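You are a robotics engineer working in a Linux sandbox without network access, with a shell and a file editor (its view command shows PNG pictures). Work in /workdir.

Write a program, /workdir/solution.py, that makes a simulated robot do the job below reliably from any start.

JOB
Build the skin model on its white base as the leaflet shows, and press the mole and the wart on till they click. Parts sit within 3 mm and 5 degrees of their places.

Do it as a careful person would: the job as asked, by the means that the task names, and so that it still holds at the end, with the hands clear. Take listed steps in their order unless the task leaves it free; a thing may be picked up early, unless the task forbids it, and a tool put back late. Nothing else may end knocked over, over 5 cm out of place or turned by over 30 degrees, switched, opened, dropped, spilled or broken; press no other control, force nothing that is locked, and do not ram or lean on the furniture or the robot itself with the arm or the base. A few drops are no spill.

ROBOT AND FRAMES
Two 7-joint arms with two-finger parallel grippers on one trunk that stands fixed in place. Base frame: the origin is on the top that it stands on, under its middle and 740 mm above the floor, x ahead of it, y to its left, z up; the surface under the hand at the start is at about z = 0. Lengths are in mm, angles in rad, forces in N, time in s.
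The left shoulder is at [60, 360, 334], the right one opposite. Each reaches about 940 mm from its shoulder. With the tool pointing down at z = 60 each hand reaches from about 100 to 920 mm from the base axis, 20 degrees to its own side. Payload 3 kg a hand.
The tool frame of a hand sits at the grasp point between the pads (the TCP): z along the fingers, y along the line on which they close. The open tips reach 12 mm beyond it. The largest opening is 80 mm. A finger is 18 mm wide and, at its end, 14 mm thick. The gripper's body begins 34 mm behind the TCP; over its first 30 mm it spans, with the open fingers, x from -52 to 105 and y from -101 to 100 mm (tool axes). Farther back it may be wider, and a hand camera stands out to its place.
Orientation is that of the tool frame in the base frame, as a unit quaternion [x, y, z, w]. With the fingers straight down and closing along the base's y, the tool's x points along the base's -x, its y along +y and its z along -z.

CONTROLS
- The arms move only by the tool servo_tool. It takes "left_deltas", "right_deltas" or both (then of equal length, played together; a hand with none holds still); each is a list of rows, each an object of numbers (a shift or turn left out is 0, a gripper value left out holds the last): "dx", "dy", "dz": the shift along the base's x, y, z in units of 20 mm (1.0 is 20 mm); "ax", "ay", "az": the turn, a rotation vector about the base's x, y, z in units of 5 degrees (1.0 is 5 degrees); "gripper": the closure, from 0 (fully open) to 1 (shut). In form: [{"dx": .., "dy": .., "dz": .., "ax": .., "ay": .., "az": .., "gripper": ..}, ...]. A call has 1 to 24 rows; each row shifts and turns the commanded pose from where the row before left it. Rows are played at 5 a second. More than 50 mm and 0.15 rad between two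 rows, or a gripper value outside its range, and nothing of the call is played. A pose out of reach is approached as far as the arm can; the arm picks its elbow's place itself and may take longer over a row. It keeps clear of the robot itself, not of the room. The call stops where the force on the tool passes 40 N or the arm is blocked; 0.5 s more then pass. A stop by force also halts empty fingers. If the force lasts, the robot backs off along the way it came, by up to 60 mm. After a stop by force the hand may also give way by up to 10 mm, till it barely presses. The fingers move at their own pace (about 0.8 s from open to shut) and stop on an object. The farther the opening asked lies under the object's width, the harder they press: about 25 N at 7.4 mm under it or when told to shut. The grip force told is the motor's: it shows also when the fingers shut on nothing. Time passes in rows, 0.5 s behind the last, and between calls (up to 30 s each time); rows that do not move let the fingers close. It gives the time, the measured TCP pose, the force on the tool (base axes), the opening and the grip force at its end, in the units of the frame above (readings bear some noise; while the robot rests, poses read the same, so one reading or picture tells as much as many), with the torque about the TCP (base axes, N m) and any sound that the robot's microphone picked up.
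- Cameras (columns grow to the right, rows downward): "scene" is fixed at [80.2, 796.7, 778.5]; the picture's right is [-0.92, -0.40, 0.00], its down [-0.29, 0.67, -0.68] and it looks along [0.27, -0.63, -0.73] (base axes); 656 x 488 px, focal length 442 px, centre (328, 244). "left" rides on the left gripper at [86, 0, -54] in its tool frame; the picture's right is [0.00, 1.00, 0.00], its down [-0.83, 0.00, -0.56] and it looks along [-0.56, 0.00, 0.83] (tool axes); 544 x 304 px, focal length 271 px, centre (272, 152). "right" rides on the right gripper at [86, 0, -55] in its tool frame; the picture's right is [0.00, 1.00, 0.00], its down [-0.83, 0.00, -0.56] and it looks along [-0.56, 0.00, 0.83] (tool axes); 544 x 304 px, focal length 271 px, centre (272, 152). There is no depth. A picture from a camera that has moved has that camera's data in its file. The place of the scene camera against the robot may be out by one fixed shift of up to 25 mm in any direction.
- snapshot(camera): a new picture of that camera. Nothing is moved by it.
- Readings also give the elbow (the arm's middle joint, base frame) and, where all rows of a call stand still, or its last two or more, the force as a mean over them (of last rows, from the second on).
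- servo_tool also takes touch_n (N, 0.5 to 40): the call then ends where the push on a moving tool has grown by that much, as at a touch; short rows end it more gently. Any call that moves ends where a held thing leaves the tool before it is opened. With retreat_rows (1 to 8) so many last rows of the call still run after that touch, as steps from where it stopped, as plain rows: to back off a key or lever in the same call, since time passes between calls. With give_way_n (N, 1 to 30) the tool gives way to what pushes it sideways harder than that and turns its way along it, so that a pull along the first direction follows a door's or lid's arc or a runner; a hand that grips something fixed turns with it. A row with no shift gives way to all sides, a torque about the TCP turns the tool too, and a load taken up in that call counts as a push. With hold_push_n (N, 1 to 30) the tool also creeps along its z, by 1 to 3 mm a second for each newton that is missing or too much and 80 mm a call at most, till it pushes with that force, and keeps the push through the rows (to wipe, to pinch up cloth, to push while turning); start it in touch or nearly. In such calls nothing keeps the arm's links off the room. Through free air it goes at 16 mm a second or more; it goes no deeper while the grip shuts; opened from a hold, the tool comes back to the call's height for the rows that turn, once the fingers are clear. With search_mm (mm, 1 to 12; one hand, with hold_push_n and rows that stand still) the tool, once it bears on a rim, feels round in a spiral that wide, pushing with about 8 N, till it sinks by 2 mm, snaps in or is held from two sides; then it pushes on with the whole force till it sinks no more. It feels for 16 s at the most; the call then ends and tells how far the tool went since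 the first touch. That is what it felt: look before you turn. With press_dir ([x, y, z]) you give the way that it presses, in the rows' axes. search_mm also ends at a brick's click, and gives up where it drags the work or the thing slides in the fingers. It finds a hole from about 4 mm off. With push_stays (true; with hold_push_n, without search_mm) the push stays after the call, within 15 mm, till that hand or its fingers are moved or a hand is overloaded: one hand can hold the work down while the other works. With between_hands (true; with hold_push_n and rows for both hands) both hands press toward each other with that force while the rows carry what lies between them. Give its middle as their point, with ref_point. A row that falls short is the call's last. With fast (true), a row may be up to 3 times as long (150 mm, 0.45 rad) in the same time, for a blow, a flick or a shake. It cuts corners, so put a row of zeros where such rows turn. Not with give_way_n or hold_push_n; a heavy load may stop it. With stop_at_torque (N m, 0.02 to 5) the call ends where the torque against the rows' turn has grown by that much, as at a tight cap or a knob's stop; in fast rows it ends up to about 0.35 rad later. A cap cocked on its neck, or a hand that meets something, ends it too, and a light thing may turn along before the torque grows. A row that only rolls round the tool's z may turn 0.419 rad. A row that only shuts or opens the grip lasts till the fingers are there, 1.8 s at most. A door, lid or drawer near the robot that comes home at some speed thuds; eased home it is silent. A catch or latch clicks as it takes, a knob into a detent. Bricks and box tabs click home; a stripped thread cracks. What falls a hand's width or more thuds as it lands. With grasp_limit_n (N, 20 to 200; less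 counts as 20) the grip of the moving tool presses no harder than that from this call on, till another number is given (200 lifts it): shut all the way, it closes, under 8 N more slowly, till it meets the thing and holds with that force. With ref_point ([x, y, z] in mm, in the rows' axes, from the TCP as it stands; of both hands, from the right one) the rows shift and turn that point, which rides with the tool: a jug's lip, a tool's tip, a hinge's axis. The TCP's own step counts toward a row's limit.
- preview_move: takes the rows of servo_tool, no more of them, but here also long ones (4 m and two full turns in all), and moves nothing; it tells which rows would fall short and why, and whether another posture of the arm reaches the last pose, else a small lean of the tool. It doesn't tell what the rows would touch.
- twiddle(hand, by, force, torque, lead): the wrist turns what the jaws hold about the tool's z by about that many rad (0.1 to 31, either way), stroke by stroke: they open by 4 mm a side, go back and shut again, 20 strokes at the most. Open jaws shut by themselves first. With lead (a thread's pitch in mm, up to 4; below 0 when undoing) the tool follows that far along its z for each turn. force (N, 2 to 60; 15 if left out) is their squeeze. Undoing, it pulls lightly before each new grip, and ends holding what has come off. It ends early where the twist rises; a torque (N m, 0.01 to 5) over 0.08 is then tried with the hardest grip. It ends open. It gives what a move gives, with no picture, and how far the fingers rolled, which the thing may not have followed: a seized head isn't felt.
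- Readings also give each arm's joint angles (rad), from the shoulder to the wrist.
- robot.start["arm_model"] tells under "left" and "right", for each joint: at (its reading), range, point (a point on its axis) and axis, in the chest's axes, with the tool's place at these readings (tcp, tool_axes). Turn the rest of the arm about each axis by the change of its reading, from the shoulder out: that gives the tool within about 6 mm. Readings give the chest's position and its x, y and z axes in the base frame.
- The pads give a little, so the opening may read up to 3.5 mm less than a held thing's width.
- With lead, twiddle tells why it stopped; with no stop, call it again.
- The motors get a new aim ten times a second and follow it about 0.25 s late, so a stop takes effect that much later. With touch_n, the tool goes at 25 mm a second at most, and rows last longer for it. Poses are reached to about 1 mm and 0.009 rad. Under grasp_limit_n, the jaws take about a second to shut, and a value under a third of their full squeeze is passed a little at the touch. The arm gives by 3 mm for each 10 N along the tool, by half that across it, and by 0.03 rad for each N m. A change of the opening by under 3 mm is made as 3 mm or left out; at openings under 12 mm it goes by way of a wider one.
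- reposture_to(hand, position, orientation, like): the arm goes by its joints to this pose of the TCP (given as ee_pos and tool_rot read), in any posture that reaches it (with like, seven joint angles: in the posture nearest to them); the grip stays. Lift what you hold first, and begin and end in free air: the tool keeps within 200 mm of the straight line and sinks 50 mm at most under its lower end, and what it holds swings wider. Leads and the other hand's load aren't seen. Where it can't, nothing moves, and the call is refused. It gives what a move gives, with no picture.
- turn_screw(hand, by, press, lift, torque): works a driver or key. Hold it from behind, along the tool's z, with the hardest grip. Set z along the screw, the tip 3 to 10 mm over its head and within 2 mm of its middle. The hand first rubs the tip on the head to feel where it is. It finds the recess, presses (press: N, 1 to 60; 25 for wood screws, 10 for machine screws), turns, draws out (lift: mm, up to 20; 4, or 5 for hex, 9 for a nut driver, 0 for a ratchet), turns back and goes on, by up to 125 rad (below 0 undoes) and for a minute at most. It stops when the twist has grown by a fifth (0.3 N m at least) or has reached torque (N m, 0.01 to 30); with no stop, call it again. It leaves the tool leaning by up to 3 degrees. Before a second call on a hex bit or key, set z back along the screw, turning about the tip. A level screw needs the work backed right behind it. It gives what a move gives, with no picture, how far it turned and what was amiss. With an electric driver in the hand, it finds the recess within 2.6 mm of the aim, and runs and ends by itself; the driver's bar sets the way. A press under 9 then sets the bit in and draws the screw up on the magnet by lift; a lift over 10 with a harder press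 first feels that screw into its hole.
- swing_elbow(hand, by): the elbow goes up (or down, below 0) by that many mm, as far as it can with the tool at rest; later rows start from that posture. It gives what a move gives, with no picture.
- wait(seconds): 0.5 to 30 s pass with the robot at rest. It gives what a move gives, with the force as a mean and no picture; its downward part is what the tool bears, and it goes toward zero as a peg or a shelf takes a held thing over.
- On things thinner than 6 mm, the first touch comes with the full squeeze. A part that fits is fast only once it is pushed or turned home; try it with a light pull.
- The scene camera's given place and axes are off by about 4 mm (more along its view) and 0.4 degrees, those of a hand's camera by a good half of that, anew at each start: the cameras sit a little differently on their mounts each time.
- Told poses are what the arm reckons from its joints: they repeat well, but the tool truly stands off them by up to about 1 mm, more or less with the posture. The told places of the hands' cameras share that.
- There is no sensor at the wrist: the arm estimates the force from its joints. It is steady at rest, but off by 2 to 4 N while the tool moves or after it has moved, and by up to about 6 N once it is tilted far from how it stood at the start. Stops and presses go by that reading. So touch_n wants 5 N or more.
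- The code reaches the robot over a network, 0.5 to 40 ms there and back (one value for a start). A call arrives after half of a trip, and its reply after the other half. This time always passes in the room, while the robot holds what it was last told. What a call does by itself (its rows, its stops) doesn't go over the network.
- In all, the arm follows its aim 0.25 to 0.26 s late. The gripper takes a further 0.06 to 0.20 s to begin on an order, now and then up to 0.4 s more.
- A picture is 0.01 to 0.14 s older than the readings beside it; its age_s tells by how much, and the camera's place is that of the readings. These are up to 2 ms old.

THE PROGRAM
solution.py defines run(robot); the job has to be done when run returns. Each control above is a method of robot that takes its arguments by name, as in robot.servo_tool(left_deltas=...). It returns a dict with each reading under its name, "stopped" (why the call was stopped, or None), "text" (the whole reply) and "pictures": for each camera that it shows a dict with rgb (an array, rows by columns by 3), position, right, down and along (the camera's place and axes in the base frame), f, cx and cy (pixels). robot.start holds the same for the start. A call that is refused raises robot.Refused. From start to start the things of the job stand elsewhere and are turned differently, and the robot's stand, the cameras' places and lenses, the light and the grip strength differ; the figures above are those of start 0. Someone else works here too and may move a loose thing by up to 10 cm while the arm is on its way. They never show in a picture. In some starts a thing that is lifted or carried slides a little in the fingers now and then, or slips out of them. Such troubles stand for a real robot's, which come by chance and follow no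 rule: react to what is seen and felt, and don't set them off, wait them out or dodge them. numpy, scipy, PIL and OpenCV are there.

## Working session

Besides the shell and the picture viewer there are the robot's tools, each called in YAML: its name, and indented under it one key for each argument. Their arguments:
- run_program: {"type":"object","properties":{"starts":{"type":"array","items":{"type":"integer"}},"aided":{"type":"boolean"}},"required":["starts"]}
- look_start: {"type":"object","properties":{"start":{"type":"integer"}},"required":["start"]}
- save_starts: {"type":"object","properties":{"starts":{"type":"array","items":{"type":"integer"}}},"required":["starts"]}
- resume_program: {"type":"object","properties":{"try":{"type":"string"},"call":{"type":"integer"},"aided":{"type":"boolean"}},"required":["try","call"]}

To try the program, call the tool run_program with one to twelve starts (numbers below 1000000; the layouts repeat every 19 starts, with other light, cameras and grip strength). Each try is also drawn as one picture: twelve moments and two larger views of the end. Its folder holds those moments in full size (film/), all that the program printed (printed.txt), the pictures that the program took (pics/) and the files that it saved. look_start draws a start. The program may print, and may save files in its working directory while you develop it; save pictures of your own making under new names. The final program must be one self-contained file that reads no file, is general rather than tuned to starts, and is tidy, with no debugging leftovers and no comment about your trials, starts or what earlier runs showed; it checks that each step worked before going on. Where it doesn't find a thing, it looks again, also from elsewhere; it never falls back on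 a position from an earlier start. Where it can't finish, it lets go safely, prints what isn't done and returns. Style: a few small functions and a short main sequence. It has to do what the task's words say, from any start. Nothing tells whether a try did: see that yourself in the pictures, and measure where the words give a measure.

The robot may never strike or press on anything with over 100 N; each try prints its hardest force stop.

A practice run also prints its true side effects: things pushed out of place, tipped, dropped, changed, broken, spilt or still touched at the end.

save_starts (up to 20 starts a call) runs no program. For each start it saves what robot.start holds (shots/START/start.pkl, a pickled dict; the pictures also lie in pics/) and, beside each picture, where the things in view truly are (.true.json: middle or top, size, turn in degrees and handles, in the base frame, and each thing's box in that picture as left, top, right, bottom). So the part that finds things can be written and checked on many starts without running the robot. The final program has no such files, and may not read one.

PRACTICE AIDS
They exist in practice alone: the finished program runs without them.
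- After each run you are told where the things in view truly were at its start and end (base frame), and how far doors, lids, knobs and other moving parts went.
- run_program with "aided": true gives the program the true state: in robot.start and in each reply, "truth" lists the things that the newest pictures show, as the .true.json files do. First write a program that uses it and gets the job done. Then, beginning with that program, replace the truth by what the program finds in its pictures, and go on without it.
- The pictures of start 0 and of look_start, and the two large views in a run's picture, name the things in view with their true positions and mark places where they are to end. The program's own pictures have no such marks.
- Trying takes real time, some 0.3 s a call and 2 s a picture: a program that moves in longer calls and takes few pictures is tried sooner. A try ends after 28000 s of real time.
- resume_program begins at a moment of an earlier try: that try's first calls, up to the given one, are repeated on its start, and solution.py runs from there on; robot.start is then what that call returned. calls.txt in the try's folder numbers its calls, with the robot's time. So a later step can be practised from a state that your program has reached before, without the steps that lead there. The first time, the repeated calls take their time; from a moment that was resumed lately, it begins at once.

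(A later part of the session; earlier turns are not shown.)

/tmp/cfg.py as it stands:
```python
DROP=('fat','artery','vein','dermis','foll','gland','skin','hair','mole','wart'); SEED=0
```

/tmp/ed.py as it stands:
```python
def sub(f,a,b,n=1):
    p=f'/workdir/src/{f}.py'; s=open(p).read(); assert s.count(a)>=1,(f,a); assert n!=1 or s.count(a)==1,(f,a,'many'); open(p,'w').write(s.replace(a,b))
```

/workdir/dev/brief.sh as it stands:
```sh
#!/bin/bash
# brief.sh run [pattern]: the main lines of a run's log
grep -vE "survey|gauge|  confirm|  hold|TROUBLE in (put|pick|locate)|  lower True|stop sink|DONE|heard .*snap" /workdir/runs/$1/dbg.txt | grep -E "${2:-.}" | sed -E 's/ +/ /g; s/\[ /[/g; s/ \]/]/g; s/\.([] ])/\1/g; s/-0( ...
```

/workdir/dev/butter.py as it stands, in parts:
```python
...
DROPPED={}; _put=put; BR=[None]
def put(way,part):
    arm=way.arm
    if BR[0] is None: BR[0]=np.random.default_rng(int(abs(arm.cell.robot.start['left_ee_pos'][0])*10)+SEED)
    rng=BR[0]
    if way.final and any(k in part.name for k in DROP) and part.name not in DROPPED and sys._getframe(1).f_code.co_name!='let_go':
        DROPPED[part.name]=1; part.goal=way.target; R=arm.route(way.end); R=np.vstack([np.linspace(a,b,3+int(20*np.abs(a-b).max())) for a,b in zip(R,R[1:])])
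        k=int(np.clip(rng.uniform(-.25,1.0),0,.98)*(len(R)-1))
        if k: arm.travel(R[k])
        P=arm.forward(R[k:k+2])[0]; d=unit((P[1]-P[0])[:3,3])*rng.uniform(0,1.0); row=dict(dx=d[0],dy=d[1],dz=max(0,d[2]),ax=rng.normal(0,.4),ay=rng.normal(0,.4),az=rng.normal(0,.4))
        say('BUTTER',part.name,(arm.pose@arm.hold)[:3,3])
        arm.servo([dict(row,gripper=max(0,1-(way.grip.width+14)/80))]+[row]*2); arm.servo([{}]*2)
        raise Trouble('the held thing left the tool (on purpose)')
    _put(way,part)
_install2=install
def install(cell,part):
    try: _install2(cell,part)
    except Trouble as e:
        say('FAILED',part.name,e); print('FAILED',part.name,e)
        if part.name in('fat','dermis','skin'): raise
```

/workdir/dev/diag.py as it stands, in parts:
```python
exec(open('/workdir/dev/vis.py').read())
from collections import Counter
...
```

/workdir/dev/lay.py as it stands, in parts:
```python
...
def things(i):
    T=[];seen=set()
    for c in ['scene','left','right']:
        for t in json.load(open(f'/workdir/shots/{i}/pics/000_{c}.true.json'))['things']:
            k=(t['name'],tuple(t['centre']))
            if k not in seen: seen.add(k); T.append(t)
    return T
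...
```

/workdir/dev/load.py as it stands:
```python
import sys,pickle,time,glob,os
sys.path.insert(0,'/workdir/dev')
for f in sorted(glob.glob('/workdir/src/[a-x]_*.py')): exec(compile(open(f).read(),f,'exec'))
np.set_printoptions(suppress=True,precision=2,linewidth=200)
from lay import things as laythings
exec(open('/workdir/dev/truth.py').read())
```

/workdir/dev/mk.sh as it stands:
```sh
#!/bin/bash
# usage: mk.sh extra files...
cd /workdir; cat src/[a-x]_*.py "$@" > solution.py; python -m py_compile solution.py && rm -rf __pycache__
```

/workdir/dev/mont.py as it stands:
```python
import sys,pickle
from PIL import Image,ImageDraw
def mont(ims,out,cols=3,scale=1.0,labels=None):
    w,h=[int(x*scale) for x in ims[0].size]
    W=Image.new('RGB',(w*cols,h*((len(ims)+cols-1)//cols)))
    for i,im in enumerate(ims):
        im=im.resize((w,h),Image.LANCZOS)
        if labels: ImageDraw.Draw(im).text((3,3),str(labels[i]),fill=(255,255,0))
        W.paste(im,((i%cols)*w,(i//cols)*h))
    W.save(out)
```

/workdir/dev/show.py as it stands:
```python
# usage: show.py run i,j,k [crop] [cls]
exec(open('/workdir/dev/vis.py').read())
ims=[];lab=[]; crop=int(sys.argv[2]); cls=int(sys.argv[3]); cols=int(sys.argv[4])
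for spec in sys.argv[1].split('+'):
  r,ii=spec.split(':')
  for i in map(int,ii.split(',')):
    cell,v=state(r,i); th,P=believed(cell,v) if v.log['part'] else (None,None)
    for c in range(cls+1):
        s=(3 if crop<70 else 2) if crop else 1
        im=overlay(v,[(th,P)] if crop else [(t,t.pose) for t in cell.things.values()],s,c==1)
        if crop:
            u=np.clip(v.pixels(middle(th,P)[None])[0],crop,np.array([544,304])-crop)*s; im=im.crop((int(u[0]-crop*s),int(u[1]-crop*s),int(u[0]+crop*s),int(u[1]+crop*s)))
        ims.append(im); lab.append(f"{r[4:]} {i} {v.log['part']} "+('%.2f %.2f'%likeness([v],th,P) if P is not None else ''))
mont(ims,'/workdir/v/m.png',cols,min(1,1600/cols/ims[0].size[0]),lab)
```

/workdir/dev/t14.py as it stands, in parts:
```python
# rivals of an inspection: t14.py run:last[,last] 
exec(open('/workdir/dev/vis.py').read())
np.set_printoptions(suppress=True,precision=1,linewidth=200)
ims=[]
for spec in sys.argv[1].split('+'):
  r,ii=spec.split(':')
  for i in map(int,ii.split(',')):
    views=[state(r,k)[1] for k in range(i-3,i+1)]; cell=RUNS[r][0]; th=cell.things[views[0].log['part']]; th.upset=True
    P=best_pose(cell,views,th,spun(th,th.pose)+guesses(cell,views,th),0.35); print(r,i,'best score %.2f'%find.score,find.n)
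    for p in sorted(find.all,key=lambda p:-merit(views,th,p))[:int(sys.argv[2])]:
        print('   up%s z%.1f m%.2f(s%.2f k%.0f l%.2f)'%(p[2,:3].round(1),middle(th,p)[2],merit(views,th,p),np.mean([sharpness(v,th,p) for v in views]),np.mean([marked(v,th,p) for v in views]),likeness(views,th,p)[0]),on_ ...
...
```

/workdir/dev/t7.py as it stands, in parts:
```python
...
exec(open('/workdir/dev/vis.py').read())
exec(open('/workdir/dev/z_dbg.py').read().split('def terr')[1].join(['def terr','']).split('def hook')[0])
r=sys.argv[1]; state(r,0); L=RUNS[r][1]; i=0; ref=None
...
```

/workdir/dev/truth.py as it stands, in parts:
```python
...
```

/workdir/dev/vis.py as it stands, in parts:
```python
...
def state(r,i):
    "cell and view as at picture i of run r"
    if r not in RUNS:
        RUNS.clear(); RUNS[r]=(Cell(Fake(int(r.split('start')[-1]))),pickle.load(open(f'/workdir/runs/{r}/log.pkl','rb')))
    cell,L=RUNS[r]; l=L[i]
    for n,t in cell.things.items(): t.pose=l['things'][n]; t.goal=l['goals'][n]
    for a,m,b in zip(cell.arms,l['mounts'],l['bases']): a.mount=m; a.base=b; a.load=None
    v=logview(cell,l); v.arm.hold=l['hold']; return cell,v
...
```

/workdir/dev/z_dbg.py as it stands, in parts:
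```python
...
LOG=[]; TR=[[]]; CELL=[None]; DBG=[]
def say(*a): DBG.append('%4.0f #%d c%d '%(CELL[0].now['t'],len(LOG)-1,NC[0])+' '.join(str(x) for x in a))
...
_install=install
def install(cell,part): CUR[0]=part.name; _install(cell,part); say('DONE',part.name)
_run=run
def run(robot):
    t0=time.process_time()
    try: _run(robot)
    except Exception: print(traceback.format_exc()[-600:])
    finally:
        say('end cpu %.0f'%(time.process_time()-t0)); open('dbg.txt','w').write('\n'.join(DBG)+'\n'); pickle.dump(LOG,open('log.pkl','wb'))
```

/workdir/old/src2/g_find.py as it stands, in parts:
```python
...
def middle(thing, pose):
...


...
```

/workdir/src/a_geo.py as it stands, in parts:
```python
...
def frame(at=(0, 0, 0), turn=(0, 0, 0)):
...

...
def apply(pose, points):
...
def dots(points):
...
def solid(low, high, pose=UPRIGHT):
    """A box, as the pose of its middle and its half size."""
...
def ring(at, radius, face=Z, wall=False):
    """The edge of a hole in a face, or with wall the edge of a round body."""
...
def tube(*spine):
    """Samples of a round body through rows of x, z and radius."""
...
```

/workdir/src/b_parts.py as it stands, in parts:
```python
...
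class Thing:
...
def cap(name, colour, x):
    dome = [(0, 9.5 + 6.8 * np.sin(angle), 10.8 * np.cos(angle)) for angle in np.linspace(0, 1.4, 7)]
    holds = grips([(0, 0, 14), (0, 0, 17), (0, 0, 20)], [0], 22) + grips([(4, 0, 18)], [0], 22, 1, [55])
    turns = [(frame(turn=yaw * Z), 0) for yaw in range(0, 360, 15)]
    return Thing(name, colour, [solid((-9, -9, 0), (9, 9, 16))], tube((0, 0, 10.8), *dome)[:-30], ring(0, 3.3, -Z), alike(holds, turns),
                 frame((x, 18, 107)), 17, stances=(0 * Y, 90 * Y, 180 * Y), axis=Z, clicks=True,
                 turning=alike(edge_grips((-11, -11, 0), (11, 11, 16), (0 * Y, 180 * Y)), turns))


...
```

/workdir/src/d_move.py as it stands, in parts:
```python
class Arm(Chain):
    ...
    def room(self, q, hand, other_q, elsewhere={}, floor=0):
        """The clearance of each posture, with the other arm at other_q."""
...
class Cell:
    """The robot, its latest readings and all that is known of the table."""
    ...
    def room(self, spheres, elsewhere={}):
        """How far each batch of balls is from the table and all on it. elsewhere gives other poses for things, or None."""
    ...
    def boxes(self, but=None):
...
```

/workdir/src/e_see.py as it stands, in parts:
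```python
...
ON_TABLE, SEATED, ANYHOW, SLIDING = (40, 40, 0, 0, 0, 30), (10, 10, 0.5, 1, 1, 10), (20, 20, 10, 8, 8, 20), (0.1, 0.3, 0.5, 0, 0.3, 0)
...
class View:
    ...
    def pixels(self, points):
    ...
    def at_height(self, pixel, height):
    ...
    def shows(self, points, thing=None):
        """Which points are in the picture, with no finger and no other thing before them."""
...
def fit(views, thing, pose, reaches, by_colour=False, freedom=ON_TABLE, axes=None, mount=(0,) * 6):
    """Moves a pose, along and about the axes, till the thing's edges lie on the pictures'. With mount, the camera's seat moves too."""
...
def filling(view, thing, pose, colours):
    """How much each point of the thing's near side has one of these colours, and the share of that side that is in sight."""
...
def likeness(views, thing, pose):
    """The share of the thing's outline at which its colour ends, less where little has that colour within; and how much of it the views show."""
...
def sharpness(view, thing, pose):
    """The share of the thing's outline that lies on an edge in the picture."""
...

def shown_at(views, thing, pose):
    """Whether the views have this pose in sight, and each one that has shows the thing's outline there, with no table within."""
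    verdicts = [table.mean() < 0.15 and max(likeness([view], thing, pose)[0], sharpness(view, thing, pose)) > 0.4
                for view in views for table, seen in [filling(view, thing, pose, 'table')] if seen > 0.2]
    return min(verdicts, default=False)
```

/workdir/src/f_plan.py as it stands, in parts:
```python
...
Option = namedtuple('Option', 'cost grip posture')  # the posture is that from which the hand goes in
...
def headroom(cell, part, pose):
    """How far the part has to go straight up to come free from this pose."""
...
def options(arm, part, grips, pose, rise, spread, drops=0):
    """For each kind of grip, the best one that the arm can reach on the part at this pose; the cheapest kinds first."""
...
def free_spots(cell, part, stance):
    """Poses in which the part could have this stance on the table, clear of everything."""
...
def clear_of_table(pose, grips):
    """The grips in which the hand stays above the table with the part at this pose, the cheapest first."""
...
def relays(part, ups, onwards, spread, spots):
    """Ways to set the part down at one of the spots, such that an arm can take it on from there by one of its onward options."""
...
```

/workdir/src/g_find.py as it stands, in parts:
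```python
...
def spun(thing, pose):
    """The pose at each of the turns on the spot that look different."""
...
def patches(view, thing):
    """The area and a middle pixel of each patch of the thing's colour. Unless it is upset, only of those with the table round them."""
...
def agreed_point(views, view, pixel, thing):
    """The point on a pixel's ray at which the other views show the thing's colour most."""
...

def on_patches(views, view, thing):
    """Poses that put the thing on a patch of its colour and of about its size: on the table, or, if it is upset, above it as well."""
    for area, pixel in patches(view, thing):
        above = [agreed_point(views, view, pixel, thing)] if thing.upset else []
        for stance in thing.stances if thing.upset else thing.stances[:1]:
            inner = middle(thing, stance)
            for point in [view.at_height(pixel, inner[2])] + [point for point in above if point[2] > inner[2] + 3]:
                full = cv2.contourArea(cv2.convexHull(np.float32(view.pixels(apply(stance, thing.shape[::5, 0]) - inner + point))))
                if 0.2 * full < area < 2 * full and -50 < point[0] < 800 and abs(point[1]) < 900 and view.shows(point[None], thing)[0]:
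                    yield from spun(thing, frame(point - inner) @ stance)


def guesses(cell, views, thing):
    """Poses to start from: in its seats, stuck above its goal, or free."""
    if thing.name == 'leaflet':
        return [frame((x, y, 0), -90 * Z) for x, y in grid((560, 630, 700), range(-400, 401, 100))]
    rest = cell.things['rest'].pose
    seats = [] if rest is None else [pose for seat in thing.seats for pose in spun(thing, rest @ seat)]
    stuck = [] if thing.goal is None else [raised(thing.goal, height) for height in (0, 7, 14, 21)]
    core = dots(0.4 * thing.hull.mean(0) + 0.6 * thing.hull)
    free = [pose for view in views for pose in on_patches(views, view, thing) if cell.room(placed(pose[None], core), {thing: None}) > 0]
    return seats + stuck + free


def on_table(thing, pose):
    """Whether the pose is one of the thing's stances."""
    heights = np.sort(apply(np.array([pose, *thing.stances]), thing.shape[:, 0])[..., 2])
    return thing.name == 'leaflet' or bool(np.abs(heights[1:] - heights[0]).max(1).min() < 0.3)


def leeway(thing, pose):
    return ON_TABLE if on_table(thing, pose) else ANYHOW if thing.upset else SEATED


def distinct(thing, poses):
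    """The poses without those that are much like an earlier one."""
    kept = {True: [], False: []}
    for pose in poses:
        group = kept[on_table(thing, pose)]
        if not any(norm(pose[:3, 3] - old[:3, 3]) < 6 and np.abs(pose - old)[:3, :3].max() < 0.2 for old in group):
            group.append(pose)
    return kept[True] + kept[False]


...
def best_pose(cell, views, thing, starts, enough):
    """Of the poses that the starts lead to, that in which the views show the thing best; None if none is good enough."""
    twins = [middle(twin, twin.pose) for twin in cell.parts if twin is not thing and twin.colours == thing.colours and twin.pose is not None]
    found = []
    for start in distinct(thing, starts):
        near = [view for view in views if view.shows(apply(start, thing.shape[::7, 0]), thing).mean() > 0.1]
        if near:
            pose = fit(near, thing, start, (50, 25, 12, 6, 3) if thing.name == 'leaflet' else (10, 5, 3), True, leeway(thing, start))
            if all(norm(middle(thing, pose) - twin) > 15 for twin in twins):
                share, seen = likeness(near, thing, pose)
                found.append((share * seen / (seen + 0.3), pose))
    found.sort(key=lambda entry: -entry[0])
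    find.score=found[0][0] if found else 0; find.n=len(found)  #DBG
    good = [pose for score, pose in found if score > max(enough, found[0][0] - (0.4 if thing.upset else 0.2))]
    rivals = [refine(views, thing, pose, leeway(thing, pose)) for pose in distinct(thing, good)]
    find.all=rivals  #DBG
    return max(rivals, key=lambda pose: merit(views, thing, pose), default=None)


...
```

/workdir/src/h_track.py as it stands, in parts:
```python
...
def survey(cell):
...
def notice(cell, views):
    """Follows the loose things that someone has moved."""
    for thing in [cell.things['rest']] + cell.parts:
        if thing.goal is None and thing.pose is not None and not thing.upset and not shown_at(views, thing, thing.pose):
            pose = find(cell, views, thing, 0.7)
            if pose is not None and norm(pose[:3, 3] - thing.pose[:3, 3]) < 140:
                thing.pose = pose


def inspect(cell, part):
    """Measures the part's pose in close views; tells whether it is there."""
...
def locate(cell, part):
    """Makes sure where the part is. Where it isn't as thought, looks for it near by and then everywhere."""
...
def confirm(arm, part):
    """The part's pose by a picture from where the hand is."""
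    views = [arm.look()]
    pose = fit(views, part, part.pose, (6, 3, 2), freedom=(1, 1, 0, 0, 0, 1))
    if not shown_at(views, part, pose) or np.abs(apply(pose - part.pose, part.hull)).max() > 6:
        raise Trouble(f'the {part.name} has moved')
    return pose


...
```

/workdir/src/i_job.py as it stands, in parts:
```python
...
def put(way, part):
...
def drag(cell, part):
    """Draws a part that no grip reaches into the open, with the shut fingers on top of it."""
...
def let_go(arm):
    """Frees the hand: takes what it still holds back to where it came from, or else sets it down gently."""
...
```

```bash
cd /workdir; cp /tmp/ed.py dev/ed.py; python - <<'E'
s=open('dev/z_dbg.py').read()
s=s.replace("pickle.dump(LOG,open('log.pkl','wb'))","[pickle.dump(LOG[i:i+60],open('log%03d.pkl'%i,'wb')) for i in range(0,len(LOG),60)]")
open('dev/z_dbg.py','w').write(s)
s=open('dev/vis.py').read()
s=s.replace("pickle.load(open(f'/workdir/runs/{r}/log.pkl','rb'))","[l for f in sorted(glob.glob(f'/workdir/runs/{r}/log*.pkl')) for l in pickle.load(open(f,'rb'))]")
open('dev/vis.py','w').write(s)
s=open('dev/butter.py').read()
s=s.replace("and part.name not in DROPPED and","and DROPPED.get(part.name,0)<TIMES and").replace("DROPPED[part.name]=1;","DROPPED[part.name]=DROPPED.get(part.name,0)+1;")
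s=s.replace("def install(cell,part):\n    try: _install2(cell,part)","def print(*a): pass\ndef install(cell,part):\n    try: _install2(cell,part)").replace("; print('FAILED',part.name,e)","")
open('dev/butter.py','w').write(s)
open('dev/e12.py','w').write('''
# drop and recover some parts again and again, without building
class Enough(Exception): pass
_pick=pick
def pick(way,part):
    if way.final and DROPPED.get(part.name,0)>=TIMES: raise Enough
    _pick(way,part)
def _run(robot):
    cell=Cell(robot); survey(cell)
    for part in cell.parts:
        if any(k in part.name for k in DROP):
            with suppress(Enough):
                for _ in range(2): install(cell,part)
''')
exec(open('dev/ed.py').read())
sub('g_find',"thing).mean() > 0.1]","thing).mean() > 0.05]")
E
echo "DROP=('gland','mole','wart'); SEED=1; TIMES=4" > /tmp/cfg.py; bash dev/mk.sh dev/truth.py dev/z_dbg.py /tmp/cfg.py dev/butter.py dev/e12.py
```

```text
(no output)
```

run_program:
  starts: [3,5]
  aided: true

```text
start 3: the program ran to its end; ended at 1762 s after 953 calls; force stops 0; side effects: none; picture: runs/024_start3/film.png
truly, at the start (base frame, mm): fat layer middle [243.0, 261.0, 15.0], turned 1.0 degrees; dermis layer middle [480.0, -462.0, 22.0], turned -33.0 degrees; outer skin layer middle [420.0, 257.0, 7.0], turned -83.0 degrees; hair follicle middle [409.0, -281.0, 17.0], turned 113.0 degrees; hair follicle middle [385.0, 553.0, 17.0], turned 145.0 degrees; sweat gland middle [365.0, 370.0, 17.0], turned -13.0 degrees; model artery middle [482.0, -221.0, 20.0], turned -92.0 degrees; model vein middle [481.0, -266.0, 20.0], turned -92.0 degrees; model hair middle [485.0, -319.0, 56.0], turned -32.0 degrees; model hair middle [483.0, -363.0,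 56.0], turned -32.0 degrees; model mole middle [354.0, 234.0, 8.0], turned -73.0 degrees; model wart middle [423.0, -86.0, 8.0], turned 145.0 degrees; leaflet middle [657.0, -11.0, 133.0], turned -92.0 degrees; model parts rest middle [480.0, -287.0, 16.0], turned -92.0 degrees; model wipes tub middle [749.0, -550.0, 70.0], turned -102.0 degrees; skin model base middle [276.0, 50.0, 58.0], turned -90.0 degrees
truly, at the end (base frame, mm): fat layer middle [243.0, 261.0, 15.0], turned 1.0 degrees; dermis layer middle [480.0, -462.0, 22.0], turned -33.0 degrees; outer skin layer middle [420.0, 257.0, 7.0], turned -83.0 degrees; hair follicle middle [409.0, -281.0, 17.0], turned 113.0 degrees; hair follicle middle [385.0, 553.0, 17.0], turned 145.0 degrees; sweat gland middle [498.0, 149.0, 17.0], turned -44.0 degrees; model artery middle [482.0, -221.0, 20.0], turned -92.0 degrees; model vein middle [481.0, -266.0, 20.0], turned -92.0 degrees; model hair middle [485.0, -319.0, 56.0], turned -32.0 degrees; model hair middle [483.0, -363.0, 56.0], turned -32.0 degrees; model wart middle [249.0, -199.0, 8.0], turned -175.0 degrees; model parts rest middle [480.0, -287.0, 16.0], turned -92.0 degrees; skin model base middle [276.0, 49.0, 58.0], turned -90.0 degrees; leaflet middle [657.0, -11.0, 133.0], turned -92.0 degrees

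start 5: the program ran to its end; ended at 2240 s after 1171 calls; force stops 0; side effects: none; picture: runs/024_start5/film.png
truly, at the start (base frame, mm): fat layer middle [230.0, 211.0, 15.0], turned 24.0 degrees; dermis layer middle [528.0, -319.0, 22.0], turned 95.0 degrees; outer skin layer middle [455.0, 134.0, 7.0], turned 148.0 degrees; hair follicle middle [442.0, -163.0, 17.0], turned 11.0 degrees; hair follicle middle [408.0, 323.0, 17.0], turned -15.0 degrees; sweat gland middle [448.0, -86.0, 17.0], turned 134.0 degrees; model artery middle [439.0, -355.0, 20.0], turned -100.0 degrees; model vein middle [431.0, -399.0, 20.0], turned -100.0 degrees; model hair middle [427.0, -452.0, 56.0], turned -40.0 degrees; model hair middle [420.0, -496.0, 56.0], turned -40.0 degrees; model mole middle [497.0, 248.0, 8.0], turned 70.0 degrees; model wart middle [385.0, -269.0, 8.0], turned -34.0 degrees; leaflet middle [673.0, 16.0, 133.0], turned -87.0 degrees; model parts rest middle [427.0, -420.0, 16.0], turned -100.0 degrees; skin model base middle [276.0, -50.0, 58.0], turned -90.0 degrees
truly, at the end (base frame, mm): fat layer middle [230.0, 211.0, 15.0], turned 24.0 degrees; dermis layer middle [528.0, -319.0, 22.0], turned 95.0 degrees; outer skin layer middle [455.0, 134.0, 7.0], turned 148.0 degrees; hair follicle middle [442.0, -163.0, 17.0], turned 11.0 degrees; hair follicle middle [408.0, 323.0, 17.0], turned -15.0 degrees; sweat gland middle [489.0, -85.0, 17.0], turned -123.0 degrees; model artery middle [439.0, -355.0, 20.0], turned -100.0 degrees; model vein middle [431.0, -399.0, 20.0], turned -100.0 degrees; model hair middle [427.0, -452.0, 56.0], turned -40.0 degrees; model hair middle [420.0, -496.0, 56.0], turned -40.0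 degrees; model mole middle [401.0, -51.0, 8.0], turned 21.0 degrees; model wart middle [302.0, -301.0, 8.0], turned 67.0 degrees; model parts rest middle [427.0, -420.0, 16.0], turned -100.0 degrees; skin model base middle [276.0, -50.0, 58.0], turned -90.0 degrees
```

```bash
cd /workdir; ls runs/024_start3; for r in 024_start3 024_start5; do echo $r; dev/brief.sh $r | sed -E 's/ off goal.*//' | grep -v "heard thud" | cut -c1-115; done
```

```text
calls.txt
dbg.txt
film
film.png
log000.pkl
log060.pkl
log120.pkl
log180.pkl
log240.pkl
pics
printed.txt
solution.py
024_start3
#23 inspect gland True 0.72 [365.9 371.1 17] err [0.6 -0.5 0 0] tilt 0/0
#23 choose gland right 2.1 [0 0 35] tilt 0>0 
#27 BUTTER gland [366.1 373 80]
#34 inspect gland True 0.86 [365.9 375 17] up [0 0 1] err [0.5 -0.5 0 0.3] tilt 0/0
#34 choose gland right 2.3 [0 0 35] tilt 0>0 
#38 BUTTER gland [363.9 336.6 116.3]
#45 inspect gland True 0.85 [335.1 310.8 11.5] up [0 1 0] err [0.1 -0.2 -0.1 0] tilt 90/90
#45 choose gland right 6.1 [-6.3 6.5 17] tilt -32>57 RELAY [438 38 14.3] up [-1 0 0]
#47 TROUBLE in confirm the gland has moved
#51 inspect gland True 0.92 [335.1 310.6 11.5] up [0 1 0] err [0.1 -0.4 -0.1 0] tilt 90/90
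#51 choose gland left 6.6 [-6.3 6.5 17] tilt 57>-32 RELAY [500 317 14.3] up [-1 0 0]
#60 inspect gland True 0.89 [500.5 299.9 14.4] up [1 0 0] err [-0.1 -0.1 0.4 0] tilt 90/90
#60 choose gland left 5.7 [6.3 -1.6 26] tilt -32>57 RELAY [400 100 0] up [0 0 1]
#69 inspect gland True 0.88 [400.5 100.2 17] up [0 0 1] err [0.4 0 0 -0.5] tilt 0/0
#69 choose gland right 2.1 [0 0 35] tilt 0>0 
#73 BUTTER gland [316.4 73.6 134.8]
#80 inspect gland True 0.66 [276.5 63.6 29.2] up [0 1 0] err [0.5 -0.5 -0.5 0] tilt 90/91
#80 choose gland left 5.9 [-3.5 6.5 17] tilt 14>14 RELAY [388 -12 11.5] up [0 1 0]
#89 inspect gland True 0.91 [399.8 -0.1 11.5] up [0 1 0] err [-0.2 -0.1 -0.1 0] tilt 90/90
#89 choose gland right 5.6 [0 6.5 26] tilt -32>57 RELAY [400 0 0] up [0 0 1]
#98 inspect gland True 0.91 [400.5 0.2 17] up [0 0 -1] err [0.3 -0.9 0 0] tilt 180/180
#98 choose gland left 5.5 [-6.3 -1.6 8] tilt 57>-32 RELAY [417 -150 14.3] up [-1 0 0]
#107 inspect gland True 0.90 [400.6 -150.6 14.5] up [-1 0 0] err [-0.5 -0.9 0.5 0] tilt 90/90
#107 choose gland left 6.1 [-6.3 -1.6 26] tilt -33>57 RELAY [400 0 0] up [0 0 1]
#116 inspect gland True 0.84 [399.7 0 17] up [0 0 1] err [-0.2 0.1 0 0.4] tilt 0/0
#116 choose gland right 2.1 [0 0 35] tilt 0>0 
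#120 BUTTER gland [293.9 45.9 142.9]
#127 inspect gland False 0.72 [311.5 57.9 26] up [0 -1 0] err [0.4 -0.1 -0.4 0] tilt 90/89
#134 inspect gland True 0.69 [311.5 58 25.9] up [0 -1 0] err [0.5 0 -0.5 0] tilt 90/89
#134 choose gland right 5.3 [0 -9.8 26] tilt 55>-32 RELAY [500 150 0] up [0 0 1]
#143 inspect gland True 0.84 [499.3 149.8 17] up [0 0 1] err [0.2 -0.4 0 -0.7] tilt 0/0
#143 choose gland right 2.2 [0 0 35] tilt 0>0 
#145 inspect mole True 0.87 [354.1 234.1 10] err [0.1 0.1 0 0] tilt 0/0
#145 choose mole right 2.5 [0 0 20] tilt 0>0 
#149 BUTTER mole [313 155.8 158.3]
#156 inspect mole True 0.90 [311.3 150.7 28] up [0 0.1 1] err [0.4 -0.2 0 0] tilt 0/4
#156 choose mole right 3.3 [0 0 17] tilt 8>11 
#160 BUTTER mole [296.3 131.7 178.9]
#167 inspect mole True 0.89 [296.2 131.8 27.9] up [0 0.1 1] err [0.2 -1 -0.1 0] tilt 0/5
#167 choose mole right 4.5 [0 0 17] tilt 19>23 
#171 BUTTER mole [300.1 148 175.1]
#178 inspect mole True 0.93 [291.8 142.2 23.8] up [-1 0 0.1] err [1 2.3 -2.4 0] tilt 0/85
#178 choose mole None
#178 TROUBLE in choose_drag no hand gets at the mole
#182 inspect mole True 0.93 [287.4 140.8 26.4] up [-0.8 0 0.5] err [-1.5 1.5 -0.7 0] tilt 0/57
#182 choose mole right 6.6 [0 0 20] tilt 34>-23 
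#186 BUTTER mole [276.5 161.1 217.9]
#193 inspect mole True 0.83 [313.8 261.9 39.9] up [0 -0.1 1] err [-0.1 -0.3 -0.1 0] tilt 0/4
#193 choose mole right 2.8 [0 0 20] tilt -3>0 
#195 inspect wart True 0.87 [422.6 -87 10] err [-0.4 -1 0 0] tilt 0/0
#195 choose wart left 2.4 [0 0 20] tilt 0>0 
#199 BUTTER wart [305 -26 174.3]
#206 inspect wart True 0.90 [223 -224.4 10.8] up [-1 0 0] err [-0.1 -0.5 -0.2 0] tilt 85/90
#206 choose wart right 7.8 [-7 0 18] tilt 57>-32 RELAY [450 -100 0] up [0 0 1]
#215 inspect wart True 0.93 [451 -99.6 10] up [0 0 1] err [0 -0.6 0 0] tilt 0/0
#215 choose wart right 2.5 [0 0 20] tilt 0>0 
#219 BUTTER wart [451.4 -100 81]
#226 inspect wart True 0.93 [431.2 -116.3 10] up [0 0 1] err [-0.8 -0.3 0 0] tilt 0/0
#226 choose wart left 2.8 [0 0 20] tilt 0>0 
#230 BUTTER wart [385.9 -90.8 125]
#237 inspect wart True 0.93 [373.2 -83 10] up [0 0 1] err [0.2 -1 0 0] tilt 0/0
#237 choose wart left 2.6 [0 0 20] tilt 0>0 
#241 BUTTER wart [372.2 -84 79.5]
#248 inspect wart True 0.87 [361.4 -81.5 10.8] up [-1 0 0] err [0.4 0.1 -0.2 0] tilt 90/90
#248 choose wart right 7.5 [-7 0 18] tilt -32>57 RELAY [250 -200 0] up [0 0 1]
#257 inspect wart True 0.93 [248.7 -199.5 10] up [0 0 1] err [-0.3 -0.5 0 0] tilt 0/0
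#257 choose wart left 2.9 [0 0 20] tilt 0>0 
#257 end cpu 423
024_start5
#33 inspect gland True 0.83 [447 -87.1 17] err [0.2 0.1 0 -0.5] tilt 0/0
#33 choose gland left 1.9 [0 0 35] tilt 0>0 
#37 BUTTER gland [314.2 -65.9 143.1]
#44 inspect gland True 0.71 [313 -68.4 35] up [0 0 1] err [0.8 -0.4 0 -1.1] tilt 0/0
#44 choose gland right 5.3 [0 -1.5 22] tilt 0>0 
#48 BUTTER gland [295.1 -61.3 152.8]
#55 inspect gland True 0.89 [158.5 -222.3 8.2] up [0 -1 0] err [-0.5 -0.3 -0.1 0] tilt 90/90
#55 choose gland left 6.1 [0 -9.8 26] tilt -32>57 RELAY [400 -100 0] up [0 0 1]
#64 inspect gland True 0.84 [399.7 -101 17] up [0 0 1] err [-0.2 0.1 0 -0.3] tilt 0/0
#64 choose gland left 2.4 [0 0 35] tilt 0>0 
#68 BUTTER gland [384.9 -98.2 91.5]
#75 inspect gland False 0.86 [512.6 -108.8 8.2] up [0 -1 0] err [-0.4 0.2 -0.1 0] tilt 90/90
#82 inspect gland True 0.87 [513.1 -108.7 8.2] up [0 -1 0] err [0.1 0.3 -0.1 0] tilt 90/90
#82 choose gland right 7.0 [0 -9.8 26] tilt -32>57 RELAY [500 -100 0] up [0 0 1]
#91 inspect gland True 0.85 [502.8 -99.9 17] up [0 0 1] err [0.7 -0.7 0 -0.8] tilt 0/0
#91 choose gland left 1.9 [0 0 35] tilt 0>0 
#94 TROUBLE in confirm the gland has moved
#98 inspect gland True 0.85 [502.8 -99.8 17] up [0 0 1] err [0.7 -0.6 0 -0.6] tilt 0/0
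#98 choose gland right 2.6 [0 0 35] tilt 0>0 
#102 BUTTER gland [481.4 -89.1 89.9]
#109 inspect gland True 0.82 [489.9 -84.9 17] up [0 0 1] err [-0.5 1 0 -0.2] tilt 0/0
#109 choose gland left 2.1 [0 0 35] tilt 0>0 
#111 inspect mole True 0.86 [497.7 248.5 10] err [0.7 0.5 0 0] tilt 0/0
#111 choose mole left 2.5 [0 0 20] tilt 0>0 
#115 BUTTER mole [375.9 69.6 149.8]
#122 inspect mole True 0.65 [428.6 104.6 10.8] up [-1 0 0] err [-0.8 1.2 -0.2 0] tilt 85/90
#122 choose mole left 6.5 [-7 0 -2] tilt 33>33 RELAY [460 250 10.8] up [-1 0 0]
#124 TROUBLE in confirm the mole has moved
#128 inspect mole True 0.79 [427.2 100.4 10.8] up [-1 0 0] err [0.7 -0.2 -0.2 0] tilt 85/90
#128 choose mole right 6.7 [-7 0 13.6] tilt 14>14 RELAY [392.9 -57.1 10.8] up [-1 0 0]
#137 inspect mole True 0.69 [401 -49.7 10.8] up [-1 0 0] err [-1.5 -0.2 -0.2 0] tilt 85/90
#137 choose mole right 7.7 [-7 0 18] tilt -32>57 RELAY [400 0 0] up [0 0 1]
#146 inspect mole True 0.90 [401.5 -1.4 10] up [0 0 1] err [0.5 -0.4 0 0] tilt 0/0
#146 choose mole left 2.7 [0 0 20] tilt 0>0 
#150 BUTTER mole [393.6 -0.9 88.7]
#157 inspect mole True 0.80 [378.9 -4.7 10] up [0 0 1] err [-1.1 0.3 0 0] tilt 0/0
#157 choose mole right 2.4 [0 0 20] tilt 0>0 
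#161 BUTTER mole [331.5 13.1 138.6]
#168 inspect mole True 0.79 [437 -10.4 10] up [0 0 1] err [-1 0.6 0 0] tilt 0/0
#168 choose mole left 2.9 [0 0 20] tilt 0>0 
#172 BUTTER mole [437.7 -10.2 79.5]
#179 inspect mole True 0.83 [431.8 -67.4 10.8] up [-1 0 0] err [-0.1 -0.5 -0.2 0] tilt 87/90
#179 choose mole right 8.3 [-7 0 18] tilt 57>-32 RELAY [400 -50 0] up [0 0 1]
#188 inspect mole True 0.87 [399.6 -51.4 10] up [0 0 1] err [-1.4 -0.4 0 0] tilt 0/0
#188 choose mole right 2.4 [0 0 20] tilt 0>0 
#190 inspect wart True 0.87 [385.3 -269.3 10] err [0.3 -0.3 0 0] tilt 0/0
#190 choose wart left 2.5 [0 0 20] tilt 0>0 
#194 BUTTER wart [385.4 -268.2 79.1]
#201 inspect wart True 0.87 [314.9 -247.8 10.8] up [-1 0 0] err [0.8 -0.1 -0.2 0] tilt 85/90
#201 choose wart right 8.5 [-7 0 18] tilt 57>-32 RELAY [300 -250 0] up [0 0 1]
#210 inspect wart False 0.71 [237.7 -288.8 10] up [0 0 1] err [-1.3 0.2 0 0] tilt 0/0
#217 inspect wart True 0.92 [238.9 -289.3 10] up [0 0 1] err [-0.1 -0.3 0 0] tilt 0/0
#217 choose wart left 3.1 [0 0 20] tilt 0>0 
#221 BUTTER wart [314.7 -150.1 158]
#228 inspect wart True 0.92 [310.5 -129.4 26.8] up [-0.8 0 0.6] err [-1.5 -1.1 -0.4 0] tilt 0/54
#228 choose wart None
#228 TROUBLE in choose_drag no hand gets at the wart
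#232 inspect wart True 0.91 [313 -126.8 28.4] up [0 0 1] err [0 0.2 0.3 0] tilt 0/1
#232 choose wart left 3.7 [0 0 17] tilt 11>12 
#236 BUTTER wart [322.2 -134.9 177.4]
#243 inspect wart True 0.90 [308.7 -130.5 28.5] up [0 0.1 1] err [0.7 -0.3 0.4 0] tilt 0/5
#243 choose wart left 3.6 [0 0 20] tilt 16>12 
#247 BUTTER wart [314.2 -142.5 176.9]
#254 inspect wart True 0.89 [282.4 -139.9 23.7] up [0 0 -1] err [0.4 0.1 -0.2 0] tilt 180/179
#254 choose wart left 6.2 [-3.5 -6.1 -2] tilt -37>52 RELAY [290 -200 10.8] up [-0.5 -0.9 0]
#263 inspect wart True 0.89 [281.8 -140.4 23.7] up [0 0 -1] err [-0.3 -0.4 -0.3 0] tilt 180/179
#263 choose wart right 7.1 [-6.1 3.5 -2] tilt 61>-27 RELAY [342.9 192.9 10.8] up [-0.9 0.5 0]
#264 TROUBLE in confirm the wart has moved
#268 inspect wart True 0.92 [281.5 -140.1 23.9] up [0 0 -1] err [-0.5 0 -0.1 0] tilt 180/179
#268 choose wart right 8.0 [-3.5 -6.1 -2] tilt 62>-26 RELAY [292.9 142.9 10.8] up [-0.5 -0.9 0]
#269 TROUBLE in confirm the wart has moved
#273 inspect wart True 0.89 [281.5 -140.4 23.8] up [0 0 -1] err [-0.5 -0.4 -0.2 0] tilt 180/179
#273 choose wart left 7.8 [-6.1 3.5 -2] tilt 61>-27 RELAY [340 -300 10.8] up [-0.9 0.5 0]
#274 TROUBLE in confirm the wart has moved
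#278 inspect wart True 0.92 [281.7 -140.1 23.9] up [0 0 -1] err [-0.4 -0.1 -0.1 0] tilt 180/178
#278 choose wart right 8.2 [-3.5 -6.1 -2] tilt -36>52 RELAY [400 10 10.8] up [-0.5 -0.9 0]
#287 inspect wart True 0.87 [401 4.5 10.8] up [-1 0 0] err [0.1 -0.4 -0.2 0] tilt 85/90
#287 choose wart right 8.1 [-7 0 18] tilt -32>57 RELAY [300 -300 0] up [0 0 1]
#296 inspect wart True 0.93 [301.6 -300.9 10] up [0 0 1] err [-0.4 0.1 0 0] tilt 0/0
#296 choose wart left 2.5 [0 0 20] tilt 0>0 
#296 end cpu 537
```

```bash
cd /workdir; export OMP_NUM_THREADS=1; python dev/show.py 024_start3:47,127+024_start5:94,124,264,269,274,75 50 1 8; cat > /tmp/c.py <<'E'
exec(open('/workdir/dev/vis.py').read())
for r,i in (('024_start3',47),('024_start5',94),('024_start5',124),('024_start5',264),('024_start5',269),('024_start5',274)):
    cell,v=state(r,i); th=cell.things[v.log['part']]; P=fit([v],th,th.pose,(6,3,2),freedom=(1,1,0,0,0,1)); t,seen=filling(v,th,P,'table')
    print(r,i,'table %.2f seen %.2f like %.2f sharp %.2f moved %.1f'%(t.mean(),seen,likeness([v],th,P)[0],sharpness(v,th,P),np.abs(apply(P-th.pose,th.hull)).max()))
E
python /tmp/c.py
```

```text
024_start3 47 table nan seen 0.00 like 0.00 sharp 0.59 moved 0.3
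024_start5 94 table 0.35 seen 1.00 like 0.55 sharp 0.90 moved 0.2
024_start5 124 table 0.20 seen 1.00 like 0.64 sharp 0.56 moved 2.0
024_start5 264 table nan seen 0.00 like 0.00 sharp 0.84 moved 1.9
024_start5 269 table nan seen 0.00 like 0.00 sharp 0.84 moved 0.7
024_start5 274 table nan seen 0.00 like 0.00 sharp 0.82 moved 0.8/tmp/c.py:4: RuntimeWarning: Mean of empty slice.
  print(r,i,'table %.2f seen %.2f like %.2f sharp %.2f moved %.1f'%(t.mean(),seen,likeness([v],th,P)[0],sharpness(v,th,P),np.abs(apply(P-th.pose,th.hull)).max()))
numpy/_core/_methods.py:144: RuntimeWarning: invalid value encountered in divide
  ret = ret.dtype.type(ret / rcount)
```

View /workdir/v/m.png

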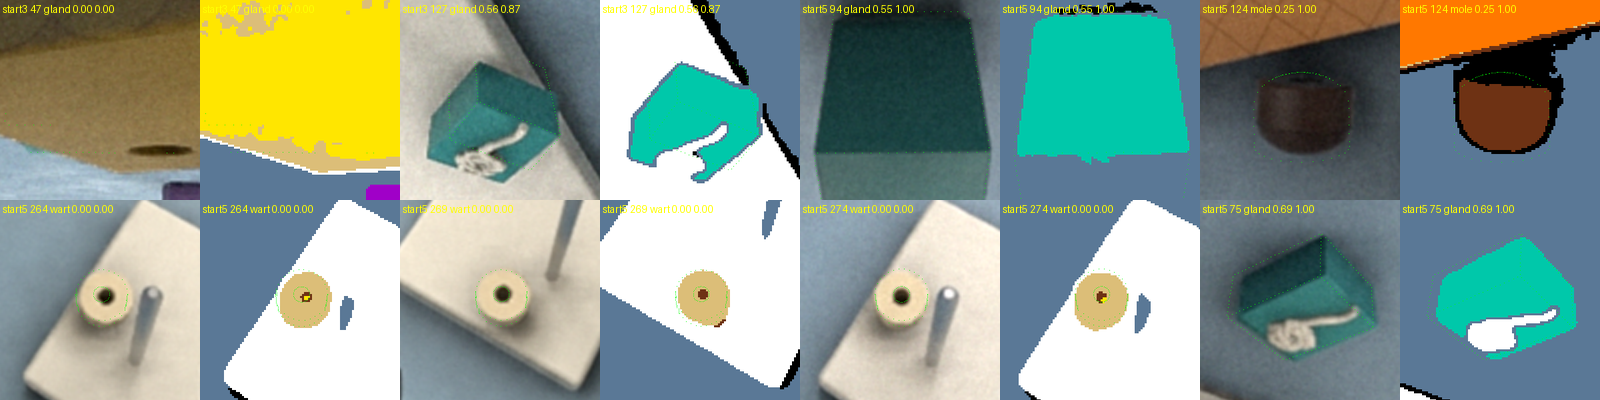

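```bash
cd /workdir; export OMP_NUM_THREADS=1; cat > /tmp/e2.py <<'E'
exec(open('/workdir/dev/ed.py').read())
sub('b_parts',"""    return Thing(name, colour, [solid((-9, -9, 0), (9, 9, 16))], tube((0, 0, 10.8), *dome)[:-30], ring(0, 3.3, -Z),""","""    shape = np.vstack([tube((0, 0, 10.8), *dome)[:-30], ring(0, 7, -Z) * [[1], [0], [1], [1]]])
    return Thing(name, colour, [solid((-9, -9, 0), (9, 9, 16))], shape, ring(0, 3.3, -Z),""")
sub('e_see','''def shown_at(views, thing, pose):
    """Whether the views have this pose in sight, and each one that has shows the thing's outline there, with no table within."""
    verdicts = [table.mean() < 0.15 and max(likeness([view], thing, pose)[0], sharpness(view, thing, pose)) > 0.4
                for view in views for table, seen in [filling(view, thing, pose, 'table')] if seen > 0.2]
    return min(verdicts, default=False)
''','''def shown_at(views, thing, pose, unseen=False):
    """Whether each view that has this pose in sight shows the thing there: by its whole outline, or by much of it with no table within."""
    verdicts = []
    for view in views:
        (table, seen), sharp = filling(view, thing, pose, 'table'), sharpness(view, thing, pose)
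        if seen > 0.2:
            verdicts.append(sharp > 0.8 or table.mean() < 0.15 and max(likeness([view], thing, pose)[0], sharp) > 0.4)
    return min(verdicts, default=unseen)
''')
sub('h_track',"if not shown_at(views, part, pose) or np.abs","if not shown_at(views, part, pose, unseen=True) or np.abs")
sub('h_track',"not thing.upset and not shown_at(views, thing, thing.pose):","not thing.upset and not shown_at(views, thing, thing.pose):")
s=open('/workdir/src/g_find.py').read(); a=s.index('def on_patches'); b=s.index('def guesses')
s=s[:a]+'''def resting_points(cell, view, pixel, thing, height):
    """The points on a pixel's ray that lie at this height above the table, or, if the thing is upset, above a flat top."""
    tops = {round(at[2, 3] + half[2]) for at, half in cell.boxes(but=thing) if at[2, 2] > 0.999 and thing.upset}
    points = view.at_height(pixel, np.array([0, *tops]) + height)
    return points[cell.room(dots(points - (height + 1) * Z)[:, None], {thing: None}) <= 0]


def on_patches(cell, views, view, thing):
    """Poses that put the thing on a patch of its colour and of about its size: flat on something, or, if it is upset, askew as well."""
    for area, pixel in patches(view, thing):
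        askew = [frame(agreed_point(views, view, pixel, thing), (2, 2, 0))] if thing.upset else []
        for stance in thing.stances if thing.upset else thing.stances[:1]:
            inner = middle(thing, stance)
            for at in [frame(point) for point in resting_points(cell, view, pixel, thing, inner[2])] + [at for at in askew if at[2, 3] > inner[2] + 3]:
                pose, (x, y, _) = at @ frame(-inner) @ stance, at[:3, 3]
                full = cv2.contourArea(cv2.convexHull(np.float32(view.pixels(apply(pose, thing.shape[::5, 0])))))
                if 0.2 * full < area < 2 * full and -50 < x < 800 and abs(y) < 900 and view.shows(at[None, :3, 3], thing)[0]:
                    yield from spun(thing, pose)


'''+s[b:]
a=s.index('def on_table'); b=s.index('def distinct')
s=s[:a]+'''def is_flat(thing, pose):
    """Whether the pose has the tilt of one of the thing's stances."""
    heights = np.sort(apply(np.array([pose, *thing.stances]), thing.shape[:, 0])[..., 2])
    return thing.name == 'leaflet' or bool(np.ptp(heights[1:] - heights[0], axis=1).min() < 0.3)


def leeway(thing, pose):
    if is_flat(thing, pose) and (thing.upset or apply(pose, thing.hull)[:, 2].min() < 3):
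        return FLAT
    return ASKEW if thing.upset else SEATED


'''+s[b:]
s=s.replace('on_patches(views, view, thing) if','on_patches(cell, views, view, thing) if').replace('on_table(','is_flat(')
open('/workdir/src/g_find.py','w').write(s)
sub('f_plan','on_table(','is_flat(',0)
sub('e_see','ON_TABLE','FLAT',0); sub('e_see','ANYHOW','ASKEW')
E
python /tmp/e2.py; sed -i 's/on_table(/is_flat(/' dev/t14.py dev/t16.py; sed -i "s/P=best_pose(cell,views,th,spun/t0=time.time(); P=best_pose(cell,views,th,spun/; s/find.score,find.n)/find.score,find.n,len(find.all),'%.0fs'%(time.time()-t0))/" dev/t14.py; python dev/t14.py 024_start5:44,228,232,243,254 2 > /tmp/o2.txt & python dev/t14.py 024_start3:156,167,178,182,193,80,127 2; wait; cat /tmp/o2.txt
```

```text
024_start3 156 best score 0.90 82 33 3s
   up[0.  0.1 1. ] z27.4 m1.96(s1.00 k0 l0.96) False
   up[-0.9  0.   0.5] z25.8 m1.88(s0.92 k-1 l0.96) False
024_start3 167 best score 0.90 82 22 2s
   up[0.  0.1 1. ] z27.3 m1.93(s0.98 k0 l0.95) False
   up[-1.  0.  0.] z23.2 m1.92(s0.92 k0 l0.92) True
024_start3 178 best score 0.93 84 23 3s
   up[-1.  0. -0.] z23.2 m1.88(s0.93 k-2 l0.97) False
   up[ 0.   0.1 -1. ] z19.8 m1.86(s0.97 k-11 l1.00) False
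024_start3 182 best score 0.93 69 29 3s
   up[-0.   0.1  1. ] z27.5 m1.99(s0.99 k0 l1.00) False
   up[-0.8  0.   0.6] z25.9 m1.89(s0.90 k0 l1.00) False
024_start3 193 best score 0.85 79 35 3s
   up[-0.9  0.   0.5] z37.9 m1.84(s0.91 k-0 l0.94) False
   up[ 0. -0.  1.] z39.3 m1.83(s0.98 k0 l0.85) False
024_start3 80 best score 0.67 400 62 11s
   up[-0.  1. -0.] z29.2 m1.44(s0.91 k-0 l0.67) False
   up[0. 1. 0.] z29.2 m1.43(s0.91 k-1 l0.67) False
024_start3 127 best score 0.72 388 30 10s
   up[ 0. -1.  0.] z26.3 m1.73(s0.83 k10 l0.72) True
   up[ 0. -1.  0.] z26.0 m1.70(s0.89 k10 l0.72) False
024_start5 44 best score 0.71 546 47 14s
   up[0. 0. 1.] z35.0 m1.74(s0.88 k5 l0.73) True
   up[-0.  0.  1.] z35.0 m1.73(s0.87 k5 l0.73) True
024_start5 228 best score 0.92 59 30 2s
   up[-0.8 -0.   0.6] z26.5 m1.84(s0.84 k1 l0.99) False
   up[-1.  0.  0.] z24.8 m1.84(s0.81 k0 l0.94) True
024_start5 232 best score 0.91 84 38 3s
   up[-0.1 -0.1  1. ] z27.9 m1.78(s0.79 k0 l0.98) False
   up[ 0. -0. -1.] z20.3 m1.72(s0.74 k2 l0.96) False
024_start5 243 best score 0.90 82 38 3s
   up[-0.   0.1  1. ] z27.8 m1.88(s0.91 k0 l0.97) False
   up[-1.  0.  0.] z24.8 m1.82(s0.78 k0 l0.96) True
024_start5 254 best score 0.88 48 26 2s
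   up[-0. -0. -1.] z24.4 m1.98(s0.89 k12 l0.97) False
   up[-0.  0. -1.] z22.7 m1.68(s0.58 k12 l0.89) True
```

```bash
cd /workdir; export OMP_NUM_THREADS=1; python - <<'E'
s=open('/workdir/src/g_find.py').read(); a=s.index('    tops = {round'); b=s.index('def on_patches')
s=s[:a]+'''    yield view.at_height(pixel, height)
    for at, half in cell.boxes(but=thing) if thing.upset else []:
        point = view.at_height(pixel, at[2, 3] + half[2] + height)
        if at[2, 2] > 0.999 and (np.abs(apply(inv(at), point[None])[0]) < half + 5)[:2].all():
            yield point


'''+s[b:]
open('/workdir/src/g_find.py','w').write(s)
E
python dev/t14.py 024_start5:228,232,243,254 2 > /tmp/o2.txt ; python dev/t14.py 024_start3:156,167,178,182,193 2; cat /tmp/o2.txt
```

```text
024_start3 156 best score 0.90 82 31 3s
   up[0. 0. 1.] z27.2 m2.03(s1.00 k0 l0.95) True
   up[0.  0.1 1. ] z27.4 m1.96(s1.00 k0 l0.96) False
024_start3 167 best score 0.90 71 16 2s
   up[0. 0. 1.] z27.2 m2.03(s0.96 k0 l0.98) True
   up[0.  0.1 1. ] z27.3 m1.93(s0.98 k0 l0.95) False
024_start3 178 best score 0.93 85 17 2s
   up[0. 0. 1.] z27.2 m2.08(s1.00 k0 l1.00) True
   up[-1.  0. -0.] z23.2 m1.88(s0.93 k-2 l0.97) False
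024_start3 182 best score 0.93 70 27 2s
   up[0. 0. 1.] z27.2 m2.06(s0.98 k0 l1.00) True
   up[-0.   0.1  1. ] z27.5 m1.99(s0.99 k0 l1.00) False
024_start3 193 best score 0.85 79 30 3s
   up[0. 0. 1.] z39.4 m1.88(s0.97 k0 l0.83) True
   up[-0.9  0.   0.5] z37.9 m1.84(s0.91 k-0 l0.94) False
024_start5 228 best score 0.92 47 30 2s
   up[0. 0. 1.] z27.4 m1.89(s0.84 k0 l0.97) True
   up[-0.8 -0.   0.6] z26.5 m1.84(s0.84 k1 l0.99) False
024_start5 232 best score 0.91 85 37 3s
   up[0. 0. 1.] z27.4 m1.84(s0.78 k0 l0.99) True
   up[-0.1 -0.1  1. ] z27.9 m1.78(s0.79 k0 l0.98) False
024_start5 243 best score 0.90 70 34 3s
   up[0. 0. 1.] z27.4 m1.93(s0.90 k0 l0.96) True
   up[-0.   0.1  1. ] z27.8 m1.88(s0.91 k0 l0.97) False
024_start5 254 best score 0.92 33 25 2s
   up[-0.  0. -1.] z24.7 m2.08(s0.89 k12 l0.98) True
   up[-0. -0. -1.] z24.4 m1.98(s0.89 k12 l0.97) False
```

```bash
cd /workdir; sed -i 's/0.08 \* is_flat/0.1 * is_flat/' src/g_find.py; cat > dev/e13.py <<'E'

def turn_to(cell,part,stance):
    part.upset=True; spots=free_spots(cell,part,stance)
    ups={arm:options(arm,part,part.grips+part.turning,part.pose,headroom(cell,part,part.pose),18) for arm in cell.arms}
    on={arm:[Option(0,g,None) for g in clear_of_table(spots[0],part.turning)] for arm in cell.arms}
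    way=min(relays(part,ups,on,18,spots),key=lambda w:w.cost); pick(way,part); put(way,part); locate(cell,part)
def _run(robot):
    cell=Cell(robot); survey(cell)
    for name,job in (('mole','turn'),('left hair','lay'),('left hair','drag'),('left hair','drag'),('left hair','drag'),('left hair','drag'),('skin','drag'),('dermis','drag'),('gland','drag'),('wart','drag')):
        part=cell.things[name]; CUR[0]=name
        try:
            if not part.upset: locate(cell,part)
            if job=='turn':
                turn_to(cell,part,part.stances[1]); turn_to(cell,part,part.stances[2]); inspect(cell,part); inspect(cell,part)
            if job=='lay': turn_to(cell,part,part.stances[0])
            if job=='drag':
                c=middle(part,part.pose); drag(cell,part); d=middle(part,part.pose)-c; locate(cell,part); say('DRAGGED',name,'hand',d,'part',middle(part,part.pose)-c)
        except (Trouble,ValueError) as e:
            say('trouble',e)
            for arm in cell.arms: let_go(arm)
E
bash dev/mk.sh dev/truth.py dev/z_dbg.py dev/e13.py
```

```text
(no output)
```

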